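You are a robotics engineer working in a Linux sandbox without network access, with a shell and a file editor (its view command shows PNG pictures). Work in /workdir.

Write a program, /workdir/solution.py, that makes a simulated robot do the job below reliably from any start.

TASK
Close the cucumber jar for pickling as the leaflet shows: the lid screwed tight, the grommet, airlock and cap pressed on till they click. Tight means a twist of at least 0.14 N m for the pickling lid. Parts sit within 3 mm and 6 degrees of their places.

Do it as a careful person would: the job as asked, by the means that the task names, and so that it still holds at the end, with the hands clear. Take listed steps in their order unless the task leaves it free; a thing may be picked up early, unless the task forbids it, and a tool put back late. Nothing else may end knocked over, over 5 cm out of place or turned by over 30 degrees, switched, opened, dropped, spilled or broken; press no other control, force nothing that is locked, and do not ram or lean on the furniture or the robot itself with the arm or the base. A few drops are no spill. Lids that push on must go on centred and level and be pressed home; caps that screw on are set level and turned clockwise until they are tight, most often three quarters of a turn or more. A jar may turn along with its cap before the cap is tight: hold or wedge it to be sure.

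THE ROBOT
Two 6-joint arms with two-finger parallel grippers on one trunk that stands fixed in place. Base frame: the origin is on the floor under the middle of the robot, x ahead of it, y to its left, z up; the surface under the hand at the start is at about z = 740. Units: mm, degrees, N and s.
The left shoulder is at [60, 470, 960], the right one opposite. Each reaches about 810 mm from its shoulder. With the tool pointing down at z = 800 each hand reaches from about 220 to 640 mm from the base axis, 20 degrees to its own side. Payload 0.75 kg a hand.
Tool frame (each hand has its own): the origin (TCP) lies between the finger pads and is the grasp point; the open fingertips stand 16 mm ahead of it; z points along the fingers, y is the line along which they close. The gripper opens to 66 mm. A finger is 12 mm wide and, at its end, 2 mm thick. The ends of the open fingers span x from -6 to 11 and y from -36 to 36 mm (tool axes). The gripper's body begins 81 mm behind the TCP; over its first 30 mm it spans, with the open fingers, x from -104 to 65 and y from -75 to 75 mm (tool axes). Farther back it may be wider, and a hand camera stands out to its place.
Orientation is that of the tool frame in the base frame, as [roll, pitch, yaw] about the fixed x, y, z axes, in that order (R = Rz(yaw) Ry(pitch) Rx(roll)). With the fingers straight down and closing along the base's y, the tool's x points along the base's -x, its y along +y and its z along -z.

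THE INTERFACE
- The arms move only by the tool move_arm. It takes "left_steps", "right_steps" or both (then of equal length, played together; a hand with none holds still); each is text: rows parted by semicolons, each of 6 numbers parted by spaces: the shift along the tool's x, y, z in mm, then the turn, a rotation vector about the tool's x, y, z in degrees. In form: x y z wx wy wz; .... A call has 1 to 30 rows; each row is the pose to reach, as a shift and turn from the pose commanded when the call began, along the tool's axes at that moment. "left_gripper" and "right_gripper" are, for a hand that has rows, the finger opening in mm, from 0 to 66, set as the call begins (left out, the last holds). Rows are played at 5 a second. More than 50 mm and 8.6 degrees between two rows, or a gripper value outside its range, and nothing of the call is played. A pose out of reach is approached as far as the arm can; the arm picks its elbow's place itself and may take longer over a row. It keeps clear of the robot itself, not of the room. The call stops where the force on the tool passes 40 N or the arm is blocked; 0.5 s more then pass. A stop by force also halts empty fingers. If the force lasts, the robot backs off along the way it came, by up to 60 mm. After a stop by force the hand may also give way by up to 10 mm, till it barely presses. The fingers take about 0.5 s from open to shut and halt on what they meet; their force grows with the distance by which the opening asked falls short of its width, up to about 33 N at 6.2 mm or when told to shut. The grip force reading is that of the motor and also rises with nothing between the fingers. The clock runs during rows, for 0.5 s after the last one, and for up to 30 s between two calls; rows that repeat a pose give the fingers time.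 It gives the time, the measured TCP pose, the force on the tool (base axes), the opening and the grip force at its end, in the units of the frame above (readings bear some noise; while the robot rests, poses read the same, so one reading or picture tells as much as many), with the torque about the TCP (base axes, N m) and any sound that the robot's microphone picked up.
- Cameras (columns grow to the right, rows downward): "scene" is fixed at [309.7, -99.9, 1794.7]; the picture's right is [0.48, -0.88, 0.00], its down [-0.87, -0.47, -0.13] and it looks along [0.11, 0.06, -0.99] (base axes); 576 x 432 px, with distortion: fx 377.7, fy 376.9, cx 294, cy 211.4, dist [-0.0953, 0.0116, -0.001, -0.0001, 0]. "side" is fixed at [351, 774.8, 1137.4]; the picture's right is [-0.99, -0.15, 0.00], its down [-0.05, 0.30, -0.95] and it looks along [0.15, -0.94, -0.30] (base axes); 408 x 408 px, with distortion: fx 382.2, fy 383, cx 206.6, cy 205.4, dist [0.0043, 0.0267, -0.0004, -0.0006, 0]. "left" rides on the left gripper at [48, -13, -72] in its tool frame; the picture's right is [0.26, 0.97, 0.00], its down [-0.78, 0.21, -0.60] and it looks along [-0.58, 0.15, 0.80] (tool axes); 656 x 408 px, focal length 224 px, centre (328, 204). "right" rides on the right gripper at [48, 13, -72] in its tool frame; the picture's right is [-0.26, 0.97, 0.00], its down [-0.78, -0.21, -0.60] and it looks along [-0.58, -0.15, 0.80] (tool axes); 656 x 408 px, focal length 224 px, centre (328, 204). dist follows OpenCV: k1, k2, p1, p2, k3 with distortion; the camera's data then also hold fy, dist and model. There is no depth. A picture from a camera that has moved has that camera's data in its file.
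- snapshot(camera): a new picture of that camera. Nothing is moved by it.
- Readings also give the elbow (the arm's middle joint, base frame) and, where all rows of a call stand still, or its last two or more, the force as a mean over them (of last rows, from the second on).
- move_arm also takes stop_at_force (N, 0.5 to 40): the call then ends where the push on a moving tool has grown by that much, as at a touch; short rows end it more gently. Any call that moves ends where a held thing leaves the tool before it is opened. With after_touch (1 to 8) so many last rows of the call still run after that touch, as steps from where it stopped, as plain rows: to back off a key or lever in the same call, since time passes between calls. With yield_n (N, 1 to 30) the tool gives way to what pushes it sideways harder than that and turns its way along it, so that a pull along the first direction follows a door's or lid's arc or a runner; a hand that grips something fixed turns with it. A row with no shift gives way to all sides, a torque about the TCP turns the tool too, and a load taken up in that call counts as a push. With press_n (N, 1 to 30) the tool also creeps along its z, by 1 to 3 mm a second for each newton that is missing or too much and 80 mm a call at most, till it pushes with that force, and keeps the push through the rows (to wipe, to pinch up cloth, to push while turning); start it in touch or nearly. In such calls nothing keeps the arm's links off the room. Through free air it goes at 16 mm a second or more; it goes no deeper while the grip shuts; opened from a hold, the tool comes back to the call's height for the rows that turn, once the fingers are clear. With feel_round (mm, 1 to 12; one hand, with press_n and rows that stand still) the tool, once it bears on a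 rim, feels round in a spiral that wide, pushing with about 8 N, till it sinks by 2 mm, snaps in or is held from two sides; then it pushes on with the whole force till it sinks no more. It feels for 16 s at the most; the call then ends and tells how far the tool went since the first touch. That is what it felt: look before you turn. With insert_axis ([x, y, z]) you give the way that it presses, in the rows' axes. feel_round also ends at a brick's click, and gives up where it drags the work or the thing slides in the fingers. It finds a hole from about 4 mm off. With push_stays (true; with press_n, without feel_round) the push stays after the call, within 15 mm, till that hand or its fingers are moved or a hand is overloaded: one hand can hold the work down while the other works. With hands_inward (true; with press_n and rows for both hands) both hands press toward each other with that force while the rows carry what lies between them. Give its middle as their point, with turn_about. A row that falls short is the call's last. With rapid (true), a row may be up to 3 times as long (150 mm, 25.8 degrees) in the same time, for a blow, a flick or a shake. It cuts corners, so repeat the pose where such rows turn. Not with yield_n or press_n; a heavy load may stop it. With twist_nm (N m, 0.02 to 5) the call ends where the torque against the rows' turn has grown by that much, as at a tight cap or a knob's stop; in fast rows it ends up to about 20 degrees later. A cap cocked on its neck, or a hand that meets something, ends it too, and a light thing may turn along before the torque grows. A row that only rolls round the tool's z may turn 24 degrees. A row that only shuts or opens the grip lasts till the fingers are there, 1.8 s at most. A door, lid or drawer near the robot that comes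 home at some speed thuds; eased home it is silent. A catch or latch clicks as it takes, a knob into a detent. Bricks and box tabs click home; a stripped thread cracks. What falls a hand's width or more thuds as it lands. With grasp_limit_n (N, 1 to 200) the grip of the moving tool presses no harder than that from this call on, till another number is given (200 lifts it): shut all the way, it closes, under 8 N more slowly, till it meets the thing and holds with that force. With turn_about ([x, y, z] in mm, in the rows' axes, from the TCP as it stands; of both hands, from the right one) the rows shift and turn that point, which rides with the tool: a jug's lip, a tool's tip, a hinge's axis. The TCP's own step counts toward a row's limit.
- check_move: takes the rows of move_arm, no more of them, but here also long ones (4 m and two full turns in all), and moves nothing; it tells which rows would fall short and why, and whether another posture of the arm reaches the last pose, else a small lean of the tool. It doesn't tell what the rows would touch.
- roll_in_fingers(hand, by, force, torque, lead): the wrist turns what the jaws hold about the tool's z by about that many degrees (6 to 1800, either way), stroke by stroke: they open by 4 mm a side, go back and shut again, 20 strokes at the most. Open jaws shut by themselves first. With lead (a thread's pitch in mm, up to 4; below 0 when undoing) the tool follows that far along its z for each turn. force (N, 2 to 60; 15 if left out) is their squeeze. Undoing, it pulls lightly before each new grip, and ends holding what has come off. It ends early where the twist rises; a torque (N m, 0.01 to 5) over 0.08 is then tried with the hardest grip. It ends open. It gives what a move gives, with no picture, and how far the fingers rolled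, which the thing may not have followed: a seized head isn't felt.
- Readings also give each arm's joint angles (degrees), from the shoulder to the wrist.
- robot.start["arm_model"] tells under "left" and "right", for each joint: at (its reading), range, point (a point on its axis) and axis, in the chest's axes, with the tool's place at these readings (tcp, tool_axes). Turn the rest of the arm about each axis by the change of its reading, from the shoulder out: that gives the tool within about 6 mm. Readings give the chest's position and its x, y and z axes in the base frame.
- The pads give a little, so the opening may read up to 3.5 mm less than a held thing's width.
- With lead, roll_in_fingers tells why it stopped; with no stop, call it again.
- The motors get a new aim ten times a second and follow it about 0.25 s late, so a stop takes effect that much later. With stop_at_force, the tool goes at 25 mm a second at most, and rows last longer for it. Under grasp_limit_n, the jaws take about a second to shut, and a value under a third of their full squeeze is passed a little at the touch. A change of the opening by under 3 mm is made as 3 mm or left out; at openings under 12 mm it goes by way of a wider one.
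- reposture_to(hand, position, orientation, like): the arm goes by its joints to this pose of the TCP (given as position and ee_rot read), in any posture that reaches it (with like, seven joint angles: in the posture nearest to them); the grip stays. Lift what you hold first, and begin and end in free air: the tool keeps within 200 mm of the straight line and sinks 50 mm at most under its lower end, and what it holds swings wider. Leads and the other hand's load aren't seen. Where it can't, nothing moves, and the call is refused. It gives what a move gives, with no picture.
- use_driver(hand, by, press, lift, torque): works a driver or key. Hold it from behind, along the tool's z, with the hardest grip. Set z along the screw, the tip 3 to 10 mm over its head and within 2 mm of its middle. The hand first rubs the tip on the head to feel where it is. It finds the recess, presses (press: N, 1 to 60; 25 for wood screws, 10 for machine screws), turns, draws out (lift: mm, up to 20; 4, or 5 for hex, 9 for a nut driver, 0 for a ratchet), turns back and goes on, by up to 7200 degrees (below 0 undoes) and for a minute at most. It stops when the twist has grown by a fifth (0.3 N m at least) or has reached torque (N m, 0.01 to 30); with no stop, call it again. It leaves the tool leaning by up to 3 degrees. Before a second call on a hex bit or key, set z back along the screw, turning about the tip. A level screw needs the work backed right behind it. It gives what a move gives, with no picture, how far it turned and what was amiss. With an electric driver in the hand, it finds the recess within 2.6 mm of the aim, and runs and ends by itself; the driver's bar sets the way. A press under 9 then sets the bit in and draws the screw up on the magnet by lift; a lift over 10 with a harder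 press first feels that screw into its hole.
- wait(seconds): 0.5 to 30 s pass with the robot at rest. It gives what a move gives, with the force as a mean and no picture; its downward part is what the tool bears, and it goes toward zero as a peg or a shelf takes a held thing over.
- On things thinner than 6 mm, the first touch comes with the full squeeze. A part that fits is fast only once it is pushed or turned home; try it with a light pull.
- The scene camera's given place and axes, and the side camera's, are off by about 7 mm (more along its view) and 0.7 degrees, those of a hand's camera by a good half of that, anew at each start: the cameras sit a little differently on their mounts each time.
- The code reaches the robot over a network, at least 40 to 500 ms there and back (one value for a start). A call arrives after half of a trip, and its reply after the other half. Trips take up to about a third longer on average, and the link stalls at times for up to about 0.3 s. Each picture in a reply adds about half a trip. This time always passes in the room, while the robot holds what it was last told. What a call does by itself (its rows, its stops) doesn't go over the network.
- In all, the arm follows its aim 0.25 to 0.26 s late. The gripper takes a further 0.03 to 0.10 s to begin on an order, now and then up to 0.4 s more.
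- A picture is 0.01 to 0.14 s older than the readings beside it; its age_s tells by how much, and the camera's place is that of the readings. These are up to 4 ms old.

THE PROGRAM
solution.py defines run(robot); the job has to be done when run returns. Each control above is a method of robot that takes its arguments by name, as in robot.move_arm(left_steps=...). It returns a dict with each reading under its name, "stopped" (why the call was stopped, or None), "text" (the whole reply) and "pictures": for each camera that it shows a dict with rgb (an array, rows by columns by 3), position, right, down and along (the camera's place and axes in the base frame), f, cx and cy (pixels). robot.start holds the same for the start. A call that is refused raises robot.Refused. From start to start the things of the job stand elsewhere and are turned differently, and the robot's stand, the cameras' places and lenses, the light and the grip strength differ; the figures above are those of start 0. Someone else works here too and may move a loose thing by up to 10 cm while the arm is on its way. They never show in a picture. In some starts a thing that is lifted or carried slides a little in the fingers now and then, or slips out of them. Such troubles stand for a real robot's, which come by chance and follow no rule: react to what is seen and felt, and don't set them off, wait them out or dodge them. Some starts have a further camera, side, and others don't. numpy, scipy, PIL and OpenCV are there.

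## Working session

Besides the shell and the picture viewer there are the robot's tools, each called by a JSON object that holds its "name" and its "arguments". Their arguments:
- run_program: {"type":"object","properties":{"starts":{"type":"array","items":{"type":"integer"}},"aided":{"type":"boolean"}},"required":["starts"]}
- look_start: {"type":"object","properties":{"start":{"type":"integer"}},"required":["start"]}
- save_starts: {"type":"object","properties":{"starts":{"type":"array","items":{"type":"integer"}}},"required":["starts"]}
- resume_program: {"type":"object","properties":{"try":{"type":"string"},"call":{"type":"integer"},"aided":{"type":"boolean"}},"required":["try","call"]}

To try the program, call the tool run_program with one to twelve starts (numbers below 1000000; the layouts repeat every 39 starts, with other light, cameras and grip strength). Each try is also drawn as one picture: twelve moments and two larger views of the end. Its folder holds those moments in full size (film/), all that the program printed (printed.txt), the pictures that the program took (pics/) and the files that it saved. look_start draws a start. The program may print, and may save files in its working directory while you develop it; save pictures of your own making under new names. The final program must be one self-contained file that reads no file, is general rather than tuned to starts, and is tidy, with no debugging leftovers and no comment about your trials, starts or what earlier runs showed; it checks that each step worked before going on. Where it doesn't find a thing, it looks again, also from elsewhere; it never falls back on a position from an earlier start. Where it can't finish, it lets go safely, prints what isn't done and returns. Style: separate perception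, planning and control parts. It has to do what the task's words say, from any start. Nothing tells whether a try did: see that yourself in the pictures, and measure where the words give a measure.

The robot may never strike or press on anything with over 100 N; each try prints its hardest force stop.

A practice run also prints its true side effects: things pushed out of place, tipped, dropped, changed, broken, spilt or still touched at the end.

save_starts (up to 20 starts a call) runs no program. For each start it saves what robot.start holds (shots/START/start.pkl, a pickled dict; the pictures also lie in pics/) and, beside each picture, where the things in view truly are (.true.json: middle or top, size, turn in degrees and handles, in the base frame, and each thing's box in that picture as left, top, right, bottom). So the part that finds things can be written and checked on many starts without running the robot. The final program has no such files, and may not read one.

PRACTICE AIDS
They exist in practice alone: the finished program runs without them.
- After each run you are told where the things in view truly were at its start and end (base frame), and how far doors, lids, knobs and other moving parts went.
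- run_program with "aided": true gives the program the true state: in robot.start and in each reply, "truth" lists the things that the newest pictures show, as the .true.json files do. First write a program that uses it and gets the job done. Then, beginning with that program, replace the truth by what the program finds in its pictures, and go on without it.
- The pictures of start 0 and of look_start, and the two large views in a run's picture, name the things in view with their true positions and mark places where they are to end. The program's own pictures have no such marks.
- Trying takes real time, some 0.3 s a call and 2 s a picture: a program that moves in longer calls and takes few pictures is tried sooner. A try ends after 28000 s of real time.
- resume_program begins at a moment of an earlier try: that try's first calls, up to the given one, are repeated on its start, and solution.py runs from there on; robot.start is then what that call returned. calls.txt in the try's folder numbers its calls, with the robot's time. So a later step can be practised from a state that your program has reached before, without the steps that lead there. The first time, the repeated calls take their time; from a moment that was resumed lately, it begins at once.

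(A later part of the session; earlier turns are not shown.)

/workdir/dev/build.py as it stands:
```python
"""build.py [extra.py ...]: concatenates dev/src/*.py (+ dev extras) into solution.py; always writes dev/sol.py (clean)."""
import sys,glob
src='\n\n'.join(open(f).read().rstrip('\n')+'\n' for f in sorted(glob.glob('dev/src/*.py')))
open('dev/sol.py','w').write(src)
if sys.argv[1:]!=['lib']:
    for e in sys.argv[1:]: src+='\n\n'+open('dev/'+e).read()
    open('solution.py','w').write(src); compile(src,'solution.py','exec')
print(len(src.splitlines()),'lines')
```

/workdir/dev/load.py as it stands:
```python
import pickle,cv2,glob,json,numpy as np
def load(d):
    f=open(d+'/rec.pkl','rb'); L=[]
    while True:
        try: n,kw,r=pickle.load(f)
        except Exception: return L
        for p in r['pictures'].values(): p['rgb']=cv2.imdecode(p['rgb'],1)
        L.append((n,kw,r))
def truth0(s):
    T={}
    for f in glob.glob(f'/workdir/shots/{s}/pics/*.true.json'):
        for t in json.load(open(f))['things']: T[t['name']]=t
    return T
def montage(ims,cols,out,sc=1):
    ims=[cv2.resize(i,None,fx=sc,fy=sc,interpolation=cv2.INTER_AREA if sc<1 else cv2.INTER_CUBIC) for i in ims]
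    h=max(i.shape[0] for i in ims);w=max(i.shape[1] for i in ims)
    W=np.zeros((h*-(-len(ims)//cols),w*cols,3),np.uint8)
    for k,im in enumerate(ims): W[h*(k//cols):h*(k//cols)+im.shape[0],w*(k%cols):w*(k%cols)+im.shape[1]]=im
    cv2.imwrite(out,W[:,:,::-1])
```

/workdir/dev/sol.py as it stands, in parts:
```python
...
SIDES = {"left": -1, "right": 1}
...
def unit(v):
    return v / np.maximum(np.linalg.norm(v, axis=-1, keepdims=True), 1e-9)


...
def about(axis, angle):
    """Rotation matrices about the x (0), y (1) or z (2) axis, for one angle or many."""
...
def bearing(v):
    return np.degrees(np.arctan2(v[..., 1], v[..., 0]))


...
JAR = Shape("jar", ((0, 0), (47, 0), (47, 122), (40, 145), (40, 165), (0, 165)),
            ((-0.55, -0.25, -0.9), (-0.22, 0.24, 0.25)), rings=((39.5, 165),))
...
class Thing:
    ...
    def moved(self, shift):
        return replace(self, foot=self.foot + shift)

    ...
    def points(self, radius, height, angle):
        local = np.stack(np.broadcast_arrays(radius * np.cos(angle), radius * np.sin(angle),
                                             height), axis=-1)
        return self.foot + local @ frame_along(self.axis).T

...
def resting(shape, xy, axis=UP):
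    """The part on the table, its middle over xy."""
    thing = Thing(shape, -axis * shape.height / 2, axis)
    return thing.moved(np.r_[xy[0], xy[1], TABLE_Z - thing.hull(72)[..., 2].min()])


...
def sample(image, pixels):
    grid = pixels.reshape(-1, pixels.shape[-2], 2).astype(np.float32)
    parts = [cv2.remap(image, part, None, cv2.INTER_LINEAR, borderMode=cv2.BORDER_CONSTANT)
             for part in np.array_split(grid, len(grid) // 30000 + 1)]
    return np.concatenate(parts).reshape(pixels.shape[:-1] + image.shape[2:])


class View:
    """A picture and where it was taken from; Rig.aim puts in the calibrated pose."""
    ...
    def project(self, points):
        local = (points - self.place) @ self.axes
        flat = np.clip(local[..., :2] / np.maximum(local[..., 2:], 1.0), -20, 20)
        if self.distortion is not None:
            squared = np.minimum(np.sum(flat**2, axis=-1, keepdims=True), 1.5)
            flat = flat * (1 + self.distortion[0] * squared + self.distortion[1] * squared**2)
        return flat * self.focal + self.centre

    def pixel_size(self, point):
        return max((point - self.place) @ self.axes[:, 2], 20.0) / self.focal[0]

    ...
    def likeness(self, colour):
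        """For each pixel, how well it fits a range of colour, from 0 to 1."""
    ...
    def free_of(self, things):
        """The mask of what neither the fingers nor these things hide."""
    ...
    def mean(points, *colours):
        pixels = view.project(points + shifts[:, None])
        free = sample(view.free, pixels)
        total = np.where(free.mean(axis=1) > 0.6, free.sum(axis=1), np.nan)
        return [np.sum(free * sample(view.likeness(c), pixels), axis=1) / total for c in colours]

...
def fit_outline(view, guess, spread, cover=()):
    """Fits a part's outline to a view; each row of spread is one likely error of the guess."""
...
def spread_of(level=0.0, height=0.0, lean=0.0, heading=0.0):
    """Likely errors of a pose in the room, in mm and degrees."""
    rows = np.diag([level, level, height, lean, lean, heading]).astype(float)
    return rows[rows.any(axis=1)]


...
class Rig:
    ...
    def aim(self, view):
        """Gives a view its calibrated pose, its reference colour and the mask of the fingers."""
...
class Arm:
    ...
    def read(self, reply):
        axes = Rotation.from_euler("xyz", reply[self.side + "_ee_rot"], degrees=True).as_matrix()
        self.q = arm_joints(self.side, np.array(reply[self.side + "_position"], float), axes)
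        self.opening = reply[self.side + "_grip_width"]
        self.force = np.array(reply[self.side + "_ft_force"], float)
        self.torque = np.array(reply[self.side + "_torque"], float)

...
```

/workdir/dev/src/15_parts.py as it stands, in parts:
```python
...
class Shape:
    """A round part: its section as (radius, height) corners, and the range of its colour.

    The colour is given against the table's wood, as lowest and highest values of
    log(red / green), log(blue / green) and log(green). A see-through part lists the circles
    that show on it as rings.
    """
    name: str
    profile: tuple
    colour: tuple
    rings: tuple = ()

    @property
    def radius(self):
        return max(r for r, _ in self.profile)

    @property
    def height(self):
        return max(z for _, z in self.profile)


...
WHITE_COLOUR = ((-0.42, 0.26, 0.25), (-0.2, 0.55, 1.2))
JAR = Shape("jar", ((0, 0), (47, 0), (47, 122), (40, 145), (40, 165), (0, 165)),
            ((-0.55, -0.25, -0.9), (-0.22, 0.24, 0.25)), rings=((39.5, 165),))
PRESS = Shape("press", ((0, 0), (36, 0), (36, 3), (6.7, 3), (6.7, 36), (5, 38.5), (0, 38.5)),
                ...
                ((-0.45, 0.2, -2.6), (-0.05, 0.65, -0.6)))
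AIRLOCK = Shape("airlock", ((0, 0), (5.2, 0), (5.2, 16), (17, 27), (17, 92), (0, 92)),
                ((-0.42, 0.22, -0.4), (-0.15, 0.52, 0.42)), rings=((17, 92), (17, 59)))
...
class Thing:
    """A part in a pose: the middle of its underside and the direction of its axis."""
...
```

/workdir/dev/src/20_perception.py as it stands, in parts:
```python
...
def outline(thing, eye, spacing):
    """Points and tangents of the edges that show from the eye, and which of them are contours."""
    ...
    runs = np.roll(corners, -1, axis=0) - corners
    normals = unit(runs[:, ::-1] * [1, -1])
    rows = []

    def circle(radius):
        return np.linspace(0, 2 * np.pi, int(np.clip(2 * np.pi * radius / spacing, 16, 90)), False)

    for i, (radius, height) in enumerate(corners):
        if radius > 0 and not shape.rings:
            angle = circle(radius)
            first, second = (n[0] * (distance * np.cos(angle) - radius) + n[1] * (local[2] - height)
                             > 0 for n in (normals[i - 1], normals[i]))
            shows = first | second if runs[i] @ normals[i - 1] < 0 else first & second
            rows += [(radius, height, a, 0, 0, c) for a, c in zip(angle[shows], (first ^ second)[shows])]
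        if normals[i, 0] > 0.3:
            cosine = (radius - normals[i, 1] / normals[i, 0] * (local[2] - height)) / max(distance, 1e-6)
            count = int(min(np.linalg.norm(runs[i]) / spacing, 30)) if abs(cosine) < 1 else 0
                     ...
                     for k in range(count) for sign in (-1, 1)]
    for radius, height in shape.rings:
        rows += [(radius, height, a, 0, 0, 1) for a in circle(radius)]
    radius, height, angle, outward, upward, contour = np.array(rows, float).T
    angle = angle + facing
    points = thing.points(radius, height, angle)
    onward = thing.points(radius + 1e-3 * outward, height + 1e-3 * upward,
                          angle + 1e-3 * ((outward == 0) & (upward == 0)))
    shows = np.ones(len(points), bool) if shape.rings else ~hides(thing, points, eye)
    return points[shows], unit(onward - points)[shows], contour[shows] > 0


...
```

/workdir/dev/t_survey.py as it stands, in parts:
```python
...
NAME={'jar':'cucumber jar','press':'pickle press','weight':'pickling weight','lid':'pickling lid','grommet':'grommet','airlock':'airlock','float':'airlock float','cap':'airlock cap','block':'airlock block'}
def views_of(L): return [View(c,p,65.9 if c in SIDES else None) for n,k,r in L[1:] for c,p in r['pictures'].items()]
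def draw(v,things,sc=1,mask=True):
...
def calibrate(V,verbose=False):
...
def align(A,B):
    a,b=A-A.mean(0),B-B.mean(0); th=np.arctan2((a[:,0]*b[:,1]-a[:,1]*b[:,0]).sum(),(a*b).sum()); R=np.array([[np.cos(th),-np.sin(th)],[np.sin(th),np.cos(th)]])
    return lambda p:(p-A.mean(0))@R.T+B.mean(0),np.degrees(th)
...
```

View /workdir/v/a.png

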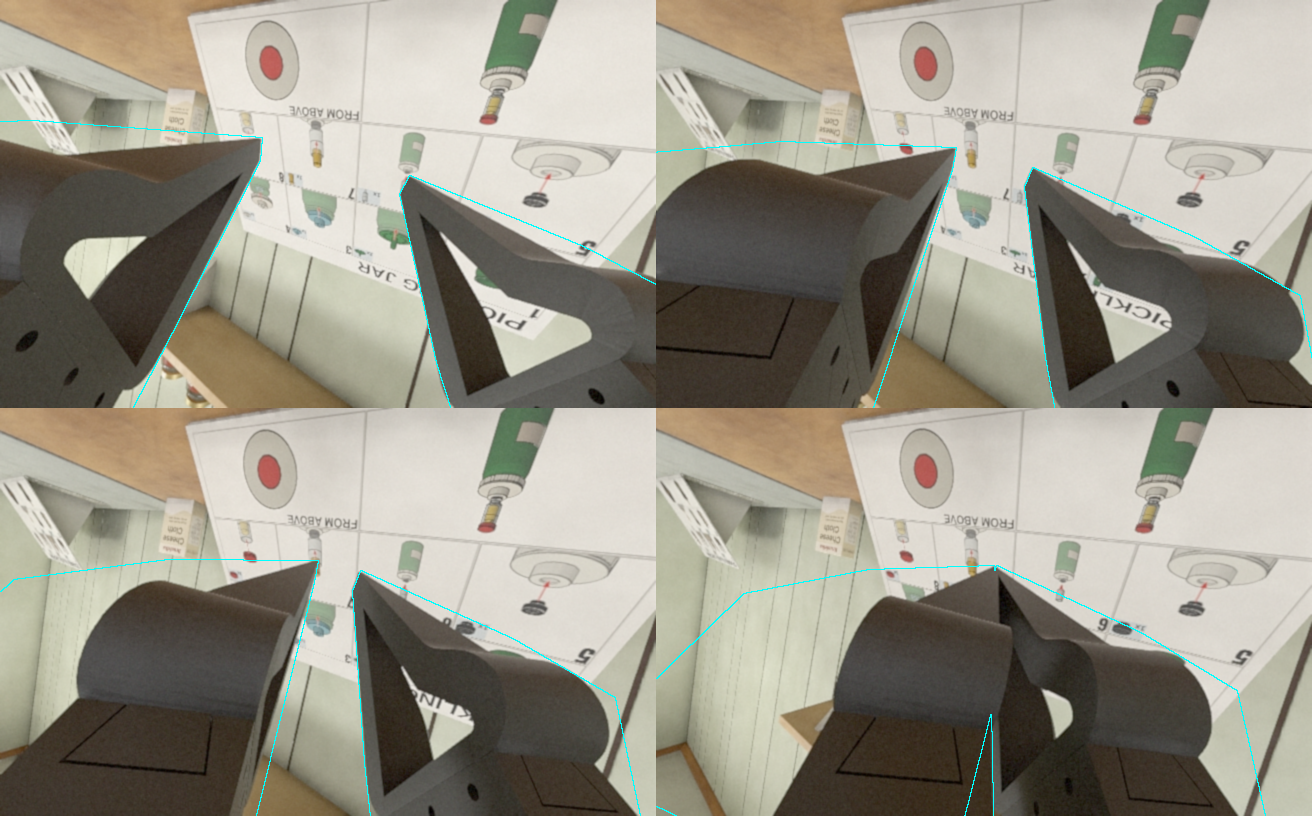

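```bash
cd /workdir
cat > dev/t_rings.py <<'E'
from t_survey import *
import os
def s0views(d,idx=None):
    out=[]
    for f in sorted(glob.glob(d+'/s*.pkl')):
        s=pickle.load(open(f,'rb'))
        if s['cam'] in SIDES and (idx is None or int(f[-7:-4]) in idx): v=View(s['cam'],s['pic'],s['read'][s['cam']+'_grip_width']); v.tag=f; v.truth=s['truth']; out.append(v)
    return out
if __name__=='__main__':
    st=pickle.load(open('shots/0/start.pkl','rb'))
    V=[v for v in s0views('runs/006_start0') if np.isfinite(v.q).all()][::2]+s0views('runs/005_start0',[2,5,8,11,14,15,19,21])+[View('scene',st['pictures']['scene'])]
    rig,marks=calibrate(V); T=truth0(0)
    A=np.array([rig.landmarks[k][:2] for k in marks.values()]); B=np.array([T[NAME[sh.name]]['centre'][:2] for sh in marks]); f,th=align(B,A); print(f(B)-A)
    for c in rig.values: print(c,rig.values[c])
    rig.sightings=[]; pickle.dump((rig,{n:f(np.array(T[NAME[n]]['centre'][:2])) for n in NAME},th),open('dev/rig0.pkl','wb'))
    V=[rig.aim(v) for v in s0views('runs/005_start0',[14,15])+s0views('runs/008_start0',[20,21,22])]
    jar=resting(JAR,f(np.array(T['cucumber jar']['centre'][:2])))
    montage([draw(v,[jar],2,False)[:560,380:960] for v in V]+[cv2.resize(np.clip(V[1].image*1.5,0,255).astype(np.uint8),None,fx=2.6,fy=2.6,interpolation=cv2.INTER_CUBIC)[50:610,560:1140]],3,'v/a.png',.9)
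E
python3 dev/t_rings.py
```

```text
times 0.2 2.2 0.1 2.0 n 79 med 0.53 max 2.1
[[-0.2 -0.3]
 [-0.4  0.4]
 [ 0.4 -0.2]
 [ 0.1 -0.7]
 [ 0.1  0.8]]
left [-0.1  0.   0.2 -0.7  0.1 -0.1  2.7 -1.3  2.3 -1.3 -2.9  0.2  0.   0.2 -0.3 -0.2]
right [-0.3  0.3 -0.3  1.3 -1.1  4.  -0.8 -0.8  1.5  4.6 -4.  -7.  -0.   0.1  0.5 -0. ]
scene [ 0.   0.   0.   0.   0.   0.   0.   0.   0.  -4.3  4.7  3.2  0.4  0.4  0.5 -0.1]
```

View /workdir/v/a.png

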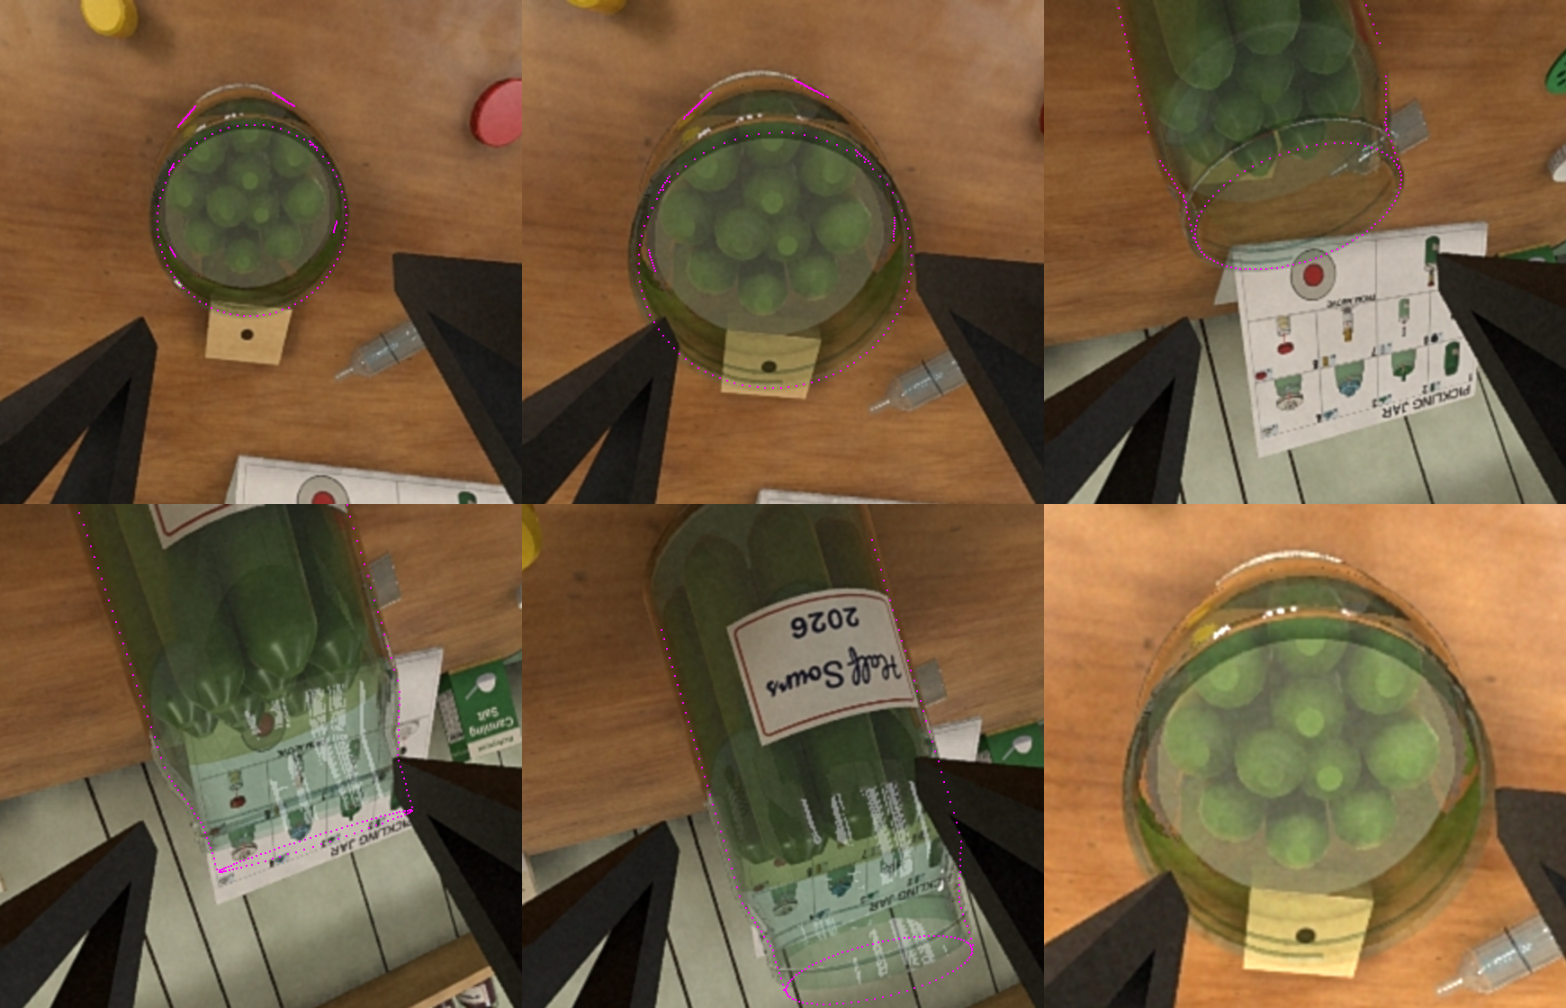

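```bash
cd /workdir; cat > dev/t_rings2.py <<'E'
from t_rings import *
rig,P,th=pickle.load(open('dev/rig0.pkl','rb'))
def emap(v,t,R,Z,cap=14):
    a=np.linspace(0,2*np.pi,90,endpoint=False)
    X=t.points(R[None,:,None],Z[:,None,None],a); uv=v.project(X); n=unit(v.project(t.points(R[None,:,None],Z[:,None,None],a+.01))-uv)[...,::-1]*[1,-1]
    fr=sample(v.free_of([]),uv); g=np.linalg.norm(sample(v.image,uv+.6*n)-sample(v.image,uv-.6*n),axis=-1)
    return (np.minimum(g,cap)*fr).sum(-1)/(fr.sum(-1)+8)
V=[rig.aim(v) for v in s0views('runs/005_start0',[14,15])+s0views('runs/008_start0',[20])+s0views('runs/006_start0') if np.isfinite(v.q).all()]
jar=resting(JAR,P['jar']); V=[v for v in V if v.pixel_size(jar.at(150))<1.15 and sample(v.free,v.project(jar.at(150))[None,None])[0,0]>.5]; print(len(V))
R=np.arange(30,50,.25); Z=np.arange(110,170,.5); best=[]
for dx in np.arange(-1.5,1.6,.5):
    for dy in np.arange(-1.5,1.6,.5):
        t=jar.moved([dx,dy,0]); best.append((np.mean([emap(v,t,R[::2],Z[30:50:2]).max() for v in V]),dx,dy))
print(sorted(best)[-3:]); _,dx,dy=max(best); t=jar.moved([dx,dy,0])
Z=np.arange(0,170,.5); E=np.array([emap(v,t,R,Z) for v in V]); M=E.mean(0)
from scipy.ndimage import maximum_filter
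for z,r in sorted(np.argwhere(M==maximum_filter(M,(9,5))).tolist(),key=lambda i:-M[i[0],i[1]])[:14]: print(R[r],Z[z],M[z,r].round(1),E[:,z,r])
ims=[cv2.applyColorMap(np.clip((m[::-1]-2)*24,0,255).astype(np.uint8),cv2.COLORMAP_INFERNO)[:,:,::-1] for m in [M,E[0],E[1],E[2]]]
montage(ims,4,'v/a.png',2.5)
E
python3 dev/t_rings2.py
```

```text
17
[(np.float32(10.311785), np.float64(0.0), np.float64(-0.5)), (np.float32(10.322533), np.float64(-0.5), np.float64(0.0)), (np.float32(10.425251), np.float64(0.0), np.float64(-1.0))]
41.5 165.0 10.3 [12.2 11.3  9.4 10.6 11.8  9.2  9.8 11.2 12.6 10.7 12.3  9.4  9.4  7.9  9.5  8.6  8.4]
43.5 126.5 10.1 [10.5 10.1  7.7 10.9 10.3 10.2  9.8  9.6 10.1  8.5  9.8  9.5 10.8 10.7 11.2 10.9 10.7]
38.0 165.0 9.9 [11.1 12.2  8.5 11.8 10.7  6.4 10.4  8.8 11.2  9.9 10.9  8.7 10.4  8.7 10.1  9.7  9.6]
42.25 160.0 9.6 [10.3 10.4 10.  11.1 11.3  8.5  8.9  8.4 10.9 10.9 10.4  8.5  8.6  8.1  9.3  8.4  8.9]
41.0 155.5 9.2 [ 9.7 10.4  8.8 10.4 11.1  8.6  9.   8.6  8.8 11.   9.1  8.5  9.   7.5  8.8  8.3  8.6]
45.5 123.0 9.0 [10.8 10.2  5.1 10.7 10.8  6.7  6.1  7.9 10.9  9.5  9.   8.8 10.1  9.1  9.2  8.9  9.1]
45.0 150.0 7.4 [ 9.9  8.4  5.6  6.9  8.6  4.4  5.6  6.9 10.3  8.   8.5  8.   8.4  6.2  7.8  6.6  6.1]
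45.5 132.5 7.3 [8.1 7.9 6.3 8.4 9.3 4.6 6.3 7.4 8.9 8.7 8.6 5.3 6.5 6.9 6.9 6.8 6.5]
45.75 138.0 6.9 [ 7.9  9.1  5.5  8.5  8.5  3.7  5.8  6.  10.   8.1  8.2  7.1  6.2  5.3  6.2  5.7  5.3]
37.5 149.5 6.8 [8.6 7.3 5.4 7.7 8.6 5.9 5.1 6.5 8.2 9.3 7.3 5.1 5.9 5.9 6.6 6.  5.6]
37.5 145.5 6.8 [9.2 6.2 4.7 8.1 9.  4.4 4.6 7.3 9.7 9.7 7.1 5.4 5.6 5.7 6.1 6.6 5.5]
39.5 148.0 6.5 [7.5 7.3 4.9 9.1 7.9 3.6 4.5 6.1 9.4 6.9 8.8 5.5 5.4 5.1 5.9 6.  5.8]
47.0 4.5 6.2 [7.2 6.3 1.3 7.8 6.6 6.2 3.9 6.  7.2 6.4 7.6 5.8 6.2 6.6 7.1 6.9 6.5]
43.5 137.5 5.9 [8.  7.3 5.2 6.4 7.6 2.8 5.7 5.7 8.5 8.2 7.8 4.4 4.5 4.2 4.9 5.  4.2]
```

View /workdir/v/a.png

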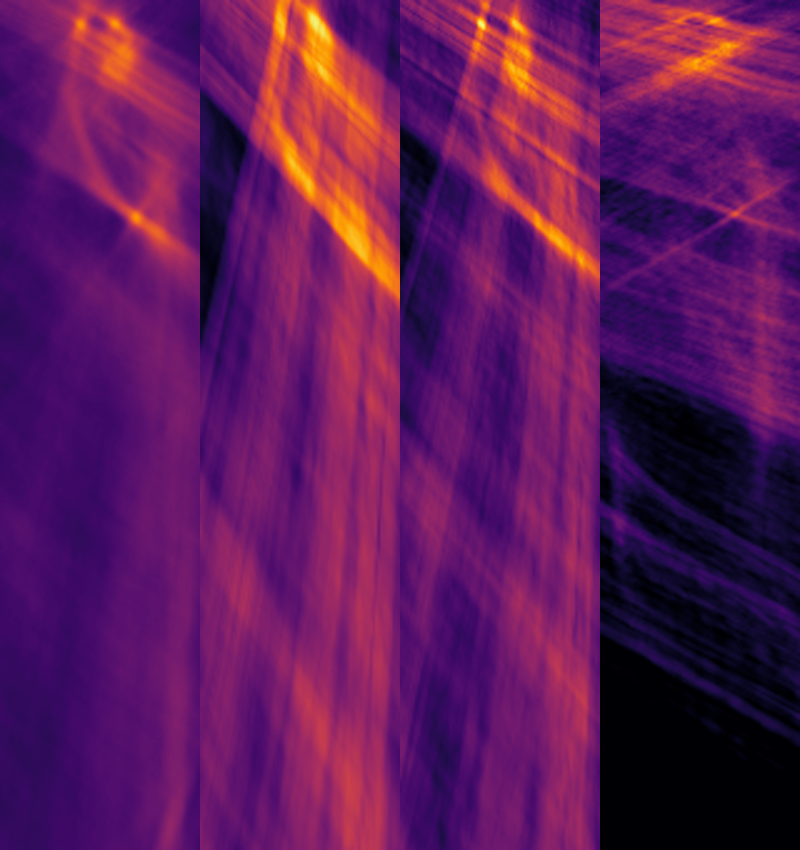

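```bash
cd /workdir; python3 - <<'E'
p='/workdir/dev/src/15_parts.py'; s=open(p).read()
s=s.replace("((0, 0), (47, 0), (47, 122), (40, 145), (40, 165), (0, 165))","((0, 0), (47, 0), (47, 125), (41.5, 148), (41.5, 165), (0, 165))").replace("rings=((39.5, 165),))","\n            rings=((38, 165), (41.5, 165), (43.5, 126.5)))").replace(", \n",",\n")
open(p,'w').write(s)
E
python3 dev/build.py lib; cat > dev/t_rings3.py <<'E'
from t_rings import *
rig,P,th=pickle.load(open('dev/rig0.pkl','rb'))
V=[rig.aim(v) for v in s0views('runs/005_start0',[19,20,21])+s0views('runs/008_start0',[9,23])]
ims=[]
for v in V:
    tr=[t for t in v.truth if t['name']=='airlock']; 
    best=max((fit_outline(v,resting(AIRLOCK,P['airlock'],about(2,h)[:,0]),spread_of(4,.5,0,4)) for h in (135,315)),key=lambda f:f.support)
    t=best.thing; print(tr and (tr[0]['centre'],tr[0]['yaw']),t.middle,P['airlock'],bearing(t.axis),best.support,best.visible,best.colour)
    c=(v.project(t.middle)*3).astype(int); im=draw(v,[t],3,False); im=np.pad(im,((300,300),(300,300),(0,0)))[c[1]+50:c[1]+550,c[0]+20:c[0]+580]; ims.append(np.clip(im*1.4,0,255).astype(np.uint8))
montage(ims,3,'v/a.png',.9)
E
python3 dev/t_rings3.py
```

```text
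747 lines
([564.0, -119.0, 757.0], 45.0) [ 564.9 -119.   756.4] [ 566.3 -117. ] 135.8156822681611 0.4832453134897593 0.8258928571428571 0.82814157
([564.0, -119.0, 757.0], 45.0) [ 566.8 -117.2  754.4] [ 566.3 -117. ] 134.62817522979987 0.5908446240780959 1.0 0.9177474
([564.0, -120.0, 757.0], 45.0) [ 566.6 -117.3  754.9] [ 566.3 -117. ] 135.71215515300312 0.7404824818084387 0.9551724137931035 0.9464313
([564.0, -119.0, 757.0], 45.0) [ 567.7 -118.2  757.3] [ 566.3 -117. ] 136.02640665052607 0.7075198812222262 1.0 0.7982532
([564.0, -119.0, 757.0], 45.0) [ 566.8 -117.5  755.8] [ 566.3 -117. ] 135.04366756885474 0.6374761109711021 0.8378378378378378 0.9362593
```

View /workdir/v/a.png

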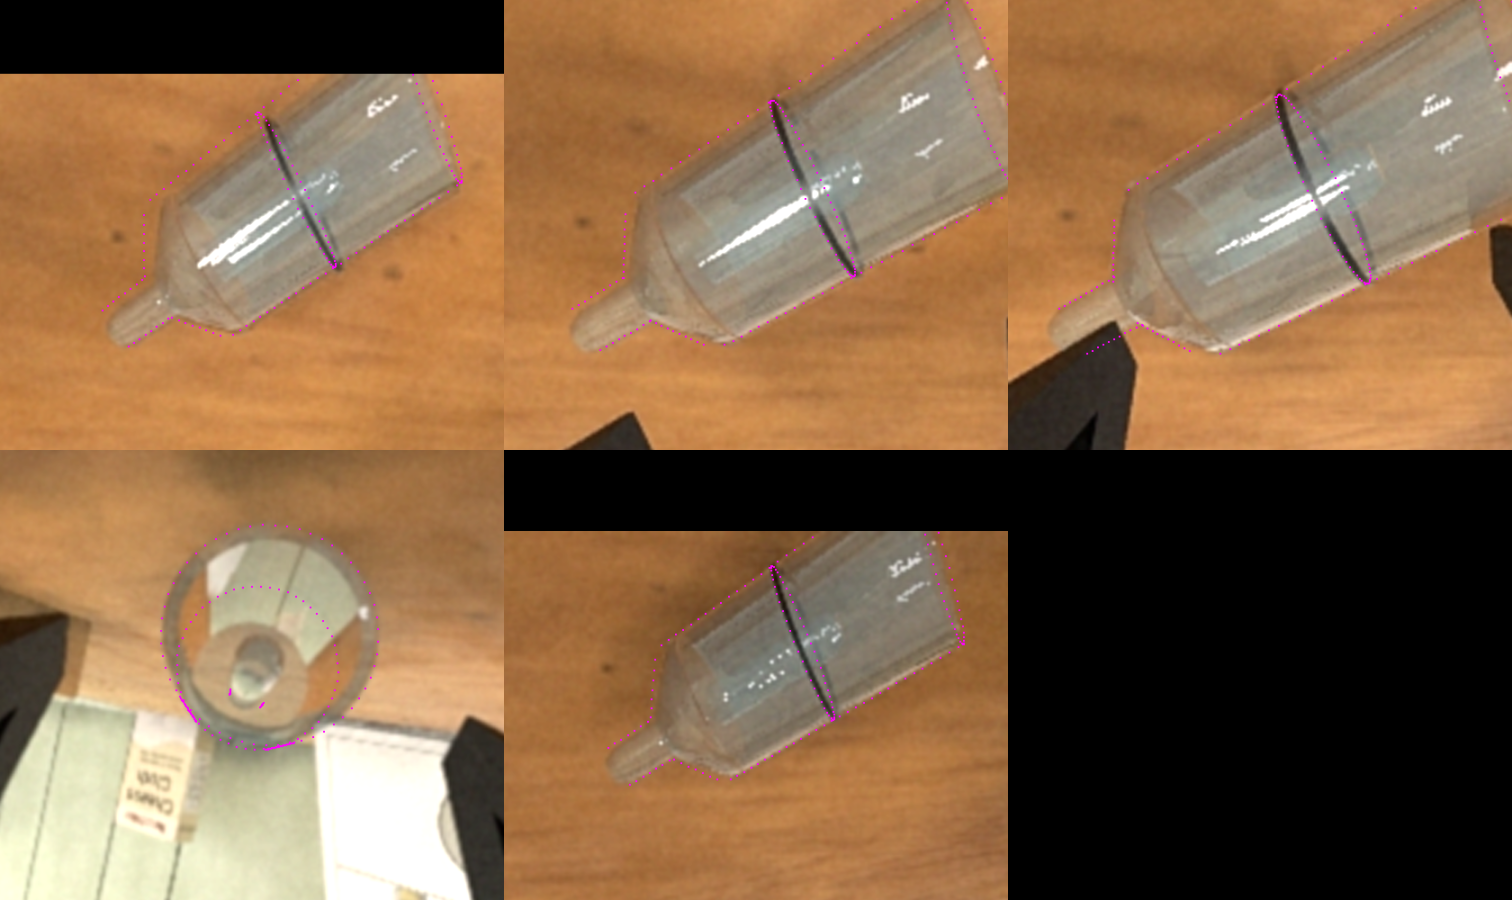

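```bash
cd /workdir; python3 - <<'E'
p='/workdir/dev/src/15_parts.py'; s=open(p).read()
s=s.replace("    rings: tuple = ()\n","    rings: tuple = ()\n    clear: bool = False\n").replace("(43.5, 126.5)))","(43.5, 126.5)), clear=True)")
s=s.replace("""A see-through part lists the circles
    that show on it as rings.""","""Rings are further circles that show
    as edges; of a clear part only they and the flanks do.""")
open(p,'w').write(s)
p='/workdir/dev/src/20_perception.py'; s=open(p).read()
s=s.replace("if radius > 0 and not shape.rings:","if radius > 0 and not shape.clear:").replace("np.ones(len(points), bool) if shape.rings else","np.ones(len(points), bool) if shape.clear else")
open(p,'w').write(s)
E
python3 dev/build.py lib; cat > dev/t_rings3.py <<'E'
from t_rings import *
from scipy.optimize import minimize
rig,P,th=pickle.load(open('dev/rig0.pkl','rb'))
V=[rig.aim(v) for v in s0views('runs/005_start0',[19,20,21])+s0views('runs/008_start0',[9,23])]
def shape(d):
    return replace(AIRLOCK,profile=((0,d[8]),(d[0]-1,d[8]),(d[0],d[8]+2),(d[0],d[1]),(d[2],d[3]),(d[2],d[4]),(d[5],d[4]),(d[5],d[3]+1),(0,d[3]+1)),rings=((d[2]+.3,d[6]),(d[2]+.3,d[7])))
d=np.array([4.8,16,16.2,27,92,14.4,58.4,59.6,0]); x=np.r_[P['airlock'],756.5,135.3,0]
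def th_(d,x): 
    a=about(2,x[3])@about(1,x[4])[:,0]; return Thing(shape(d),x[:3]-46*a,a)
def sc(d,x,w):
    t=th_(d,x); tot=0
    for v in V:
        p,tn,c=outline(t,v.place,1.); uv=v.project(p); n=unit(v.project(p+tn*.3)-uv)[:,::-1]*[1,-1]; fr=sample(v.free,uv[None])[0]
        g=np.linalg.norm(sample(v.image,(uv+w*n)[None])-sample(v.image,(uv-w*n)[None]),axis=-1)[0]; tot+=(np.minimum(g,25*w)*fr).sum()/fr.sum()
    return tot
z=np.r_[d,x]
for w,st in ((1.5,.5),(1,.3),(.6,.15),(.6,.1)):
    for rep in range(2):
        for i in list(range(9,14))+list(range(9)):
            c=[z+np.eye(14)[i]*k*st for k in range(-3,4)]; z=max(c,key=lambda z:sc(z[:9],z[9:],w))
    print(np.round(z,2).tolist(),sc(z[:9],z[9:],w))
ims=[];t=th_(z[:9],z[9:])
for v in V:
    c=(v.project(t.middle)*3).astype(int); im=draw(v,[t],3,False); im=np.pad(im,((300,300),(300,300),(0,0)))[c[1]+50:c[1]+550,c[0]+20:c[0]+580]; ims.append(np.clip(im*1.4,0,255).astype(np.uint8))
montage(ims[1:],2,'v/a.png',.9)
E
python3 dev/t_rings3.py
```

```text
748 lines
[3.8, 16.5, 16.2, 28.0, 90.5, 14.4, 58.4, 58.1, -3.0, 565.8, -116.99, 756.5, 135.8, -0.5] 124.91097
[3.8, 15.6, 16.2, 28.3, 90.2, 14.4, 58.1, 58.1, -3.0, 565.2, -116.99, 756.8, 135.8, -0.5] 90.01584
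[3.8, 14.85, 16.35, 28.6, 90.05, 14.55, 58.25, 58.25, -2.85, 565.2, -117.14, 756.8, 135.8, -0.35] 56.711697
[3.7, 14.65, 16.35, 28.5, 90.05, 14.45, 58.25, 58.25, -3.05, 565.3, -117.04, 756.8, 135.7, -0.35] 57.211723
```

View /workdir/v/a.png

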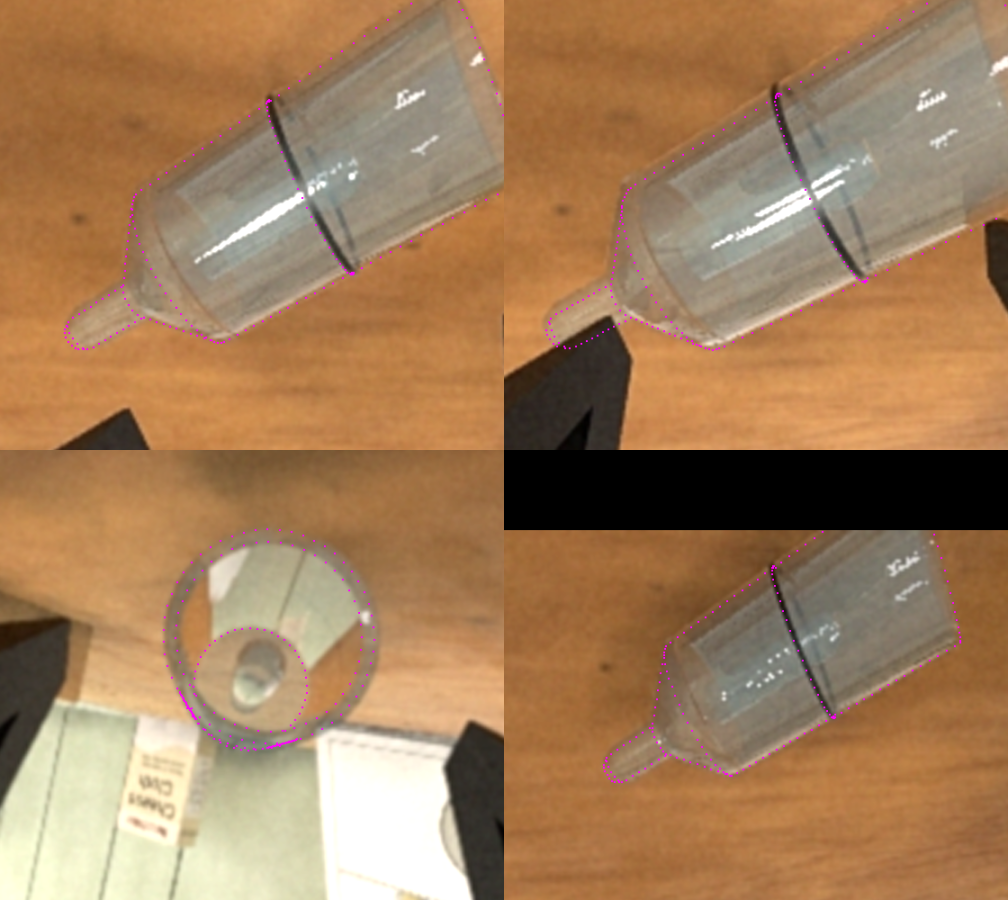

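```bash
cd /workdir; python3 - <<'E'
p='/workdir/dev/src/15_parts.py'; s=open(p).read()
a=s.index('AIRLOCK = '); b=s.index('FLOAT = ')
s=s[:a]+'''AIRLOCK = Shape("airlock", ((0, 0), (3.2, 0), (4.2, 2), (4.2, 17.5), (16.5, 30.5), (16.5, 92.3),
                            (14.5, 92.3), (14.5, 31.5), (0, 31.5)),
                ((-0.42, 0.22, -0.4), (-0.15, 0.52, 0.42)), rings=((16.8, 59.6), (16.8, 60.9)))
'''+s[b:]
open(p,'w').write(s)
E
python3 dev/build.py lib; cat > dev/t_stand.py <<'E'
from t_survey import *
ims=[]
for s in ('16','5','21','3','7'):
    V=views_of(load('runs/011_start'+s)); rig,marks=calibrate(V); T=truth0(s)
    pickle.dump(rig,open(f'/tmp/rig{s}.pkl','wb')) if 0 else 0
    X=np.arange(100,260,1.); Z=np.arange(740,900,1.); Y=np.arange(-400,400,10.)
    P=np.stack(np.broadcast_arrays(X[None,:,None],Y[None,None,:],Z[:,None,None]),-1); M=0;N=0
    for v in V:
        fr=sample(v.free_of([]),v.project(P)); d=v.pixel_size(np.array([190,0,800]))*1.2
        g=np.linalg.norm(sample(v.image,v.project(P+[d,0,0]))-sample(v.image,v.project(P-[d,0,0])),axis=-1); M=M+(np.minimum(g,40)*fr).sum(-1); N=N+fr.sum(-1)
    M=M/(N+20); z,x=np.unravel_index(np.argmax(M),M.shape); print(s,X[x],Z[z],M.max())
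    ims.append(cv2.applyColorMap(np.clip(M[::-1]*8,0,255).astype(np.uint8),cv2.COLORMAP_INFERNO)[:,:,::-1])
    v=V[-1]; G=np.stack(np.meshgrid(np.arange(100,1300,4.),np.arange(-700,700,4.),[740.]),-1)[:,:,0]
    ims.append(cv2.resize(np.clip(sample(v.image,v.project(G)),0,255).astype(np.uint8),None,fx=1,fy=1))
    w=(sample(v.likeness(WHITE_COLOUR),v.project(G))>.5).astype(np.uint8); n,lab,st,_=cv2.connectedComponentsWithStats(cv2.morphologyEx(w,cv2.MORPH_OPEN,np.ones((3,3)))); k=1+np.argmax(st[1:,4]); p=G[lab==k]; print('  leaf',p.min(0),p.max(0),v.place,T.get('pickling leaflet'))
montage([cv2.resize(i,None,fx=1.9,fy=1.9) for i in ims[::2]]+ims[1::2],5,'v/a.png')
E
python3 dev/t_stand.py
```

```text
749 lines
times 0.2 0.9 0.1 0.9 n 37 med 0.40 max 1.9
16 174.0 835.0 34.81316
  leaf [ 596. -352.  740.] [1240.  424.  740.] [  83.2  -95.5 1765.6] {'name': 'pickling leaflet', 'centre': [696.0, -96.0, 873.0], 'size': [420.0, 193.0, 265.0], 'yaw': -89.0, 'tilt': 0, 'foot_top_z': [740.0, 1005.0], 'box': [92, 222, 307, 408]}
times 0.1 0.9 0.1 0.8 n 35 med 0.59 max 1.7
5 174.0 833.0 35.98511
  leaf [ 536. -244.  740.] [856. 292. 740.] [ 131.7 -269.3 2119.2] {'name': 'pickling leaflet', 'centre': [647.0, -28.0, 873.0], 'size': [420.0, 193.0, 265.0], 'yaw': -85.0, 'tilt': 0, 'foot_top_z': [740.0, 1005.0], 'box': [62, 198, 344, 408]}
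times 0.1 0.8 0.1 0.9 n 40 med 0.52 max 1.3
21 244.0 740.0 34.496304
  leaf [ 692. -320.  740.] [1148.  440.  740.] [ 149.1   27.2 2103.1] None
times 0.1 0.8 0.1 0.8 n 36 med 0.49 max 1.1
3 174.0 838.0 35.61525
  leaf [ 592. -136.  740.] [908. 376. 740.] [ 451.   155.8 1845.7] {'name': 'pickling leaflet', 'centre': [718.0, 133.0, 873.0], 'size': [420.0, 193.0, 265.0], 'yaw': -82.0, 'tilt': 0, 'foot_top_z': [740.0, 1005.0], 'box': [82, 207, 332, 399]}
times 0.1 0.8 0.1 0.8 n 35 med 0.66 max 1.5
7 191.0 743.0 35.636574
  leaf [ 568. -112.  740.] [1004.  444.  740.] [ 114.2    5.5 1760.2] {'name': 'pickling leaflet', 'centre': [723.0, 114.0, 873.0], 'size': [420.0, 193.0, 265.0], 'yaw': -72.0, 'tilt': 0, 'foot_top_z': [740.0, 1005.0], 'box': [134, 218, 355, 395]}
```

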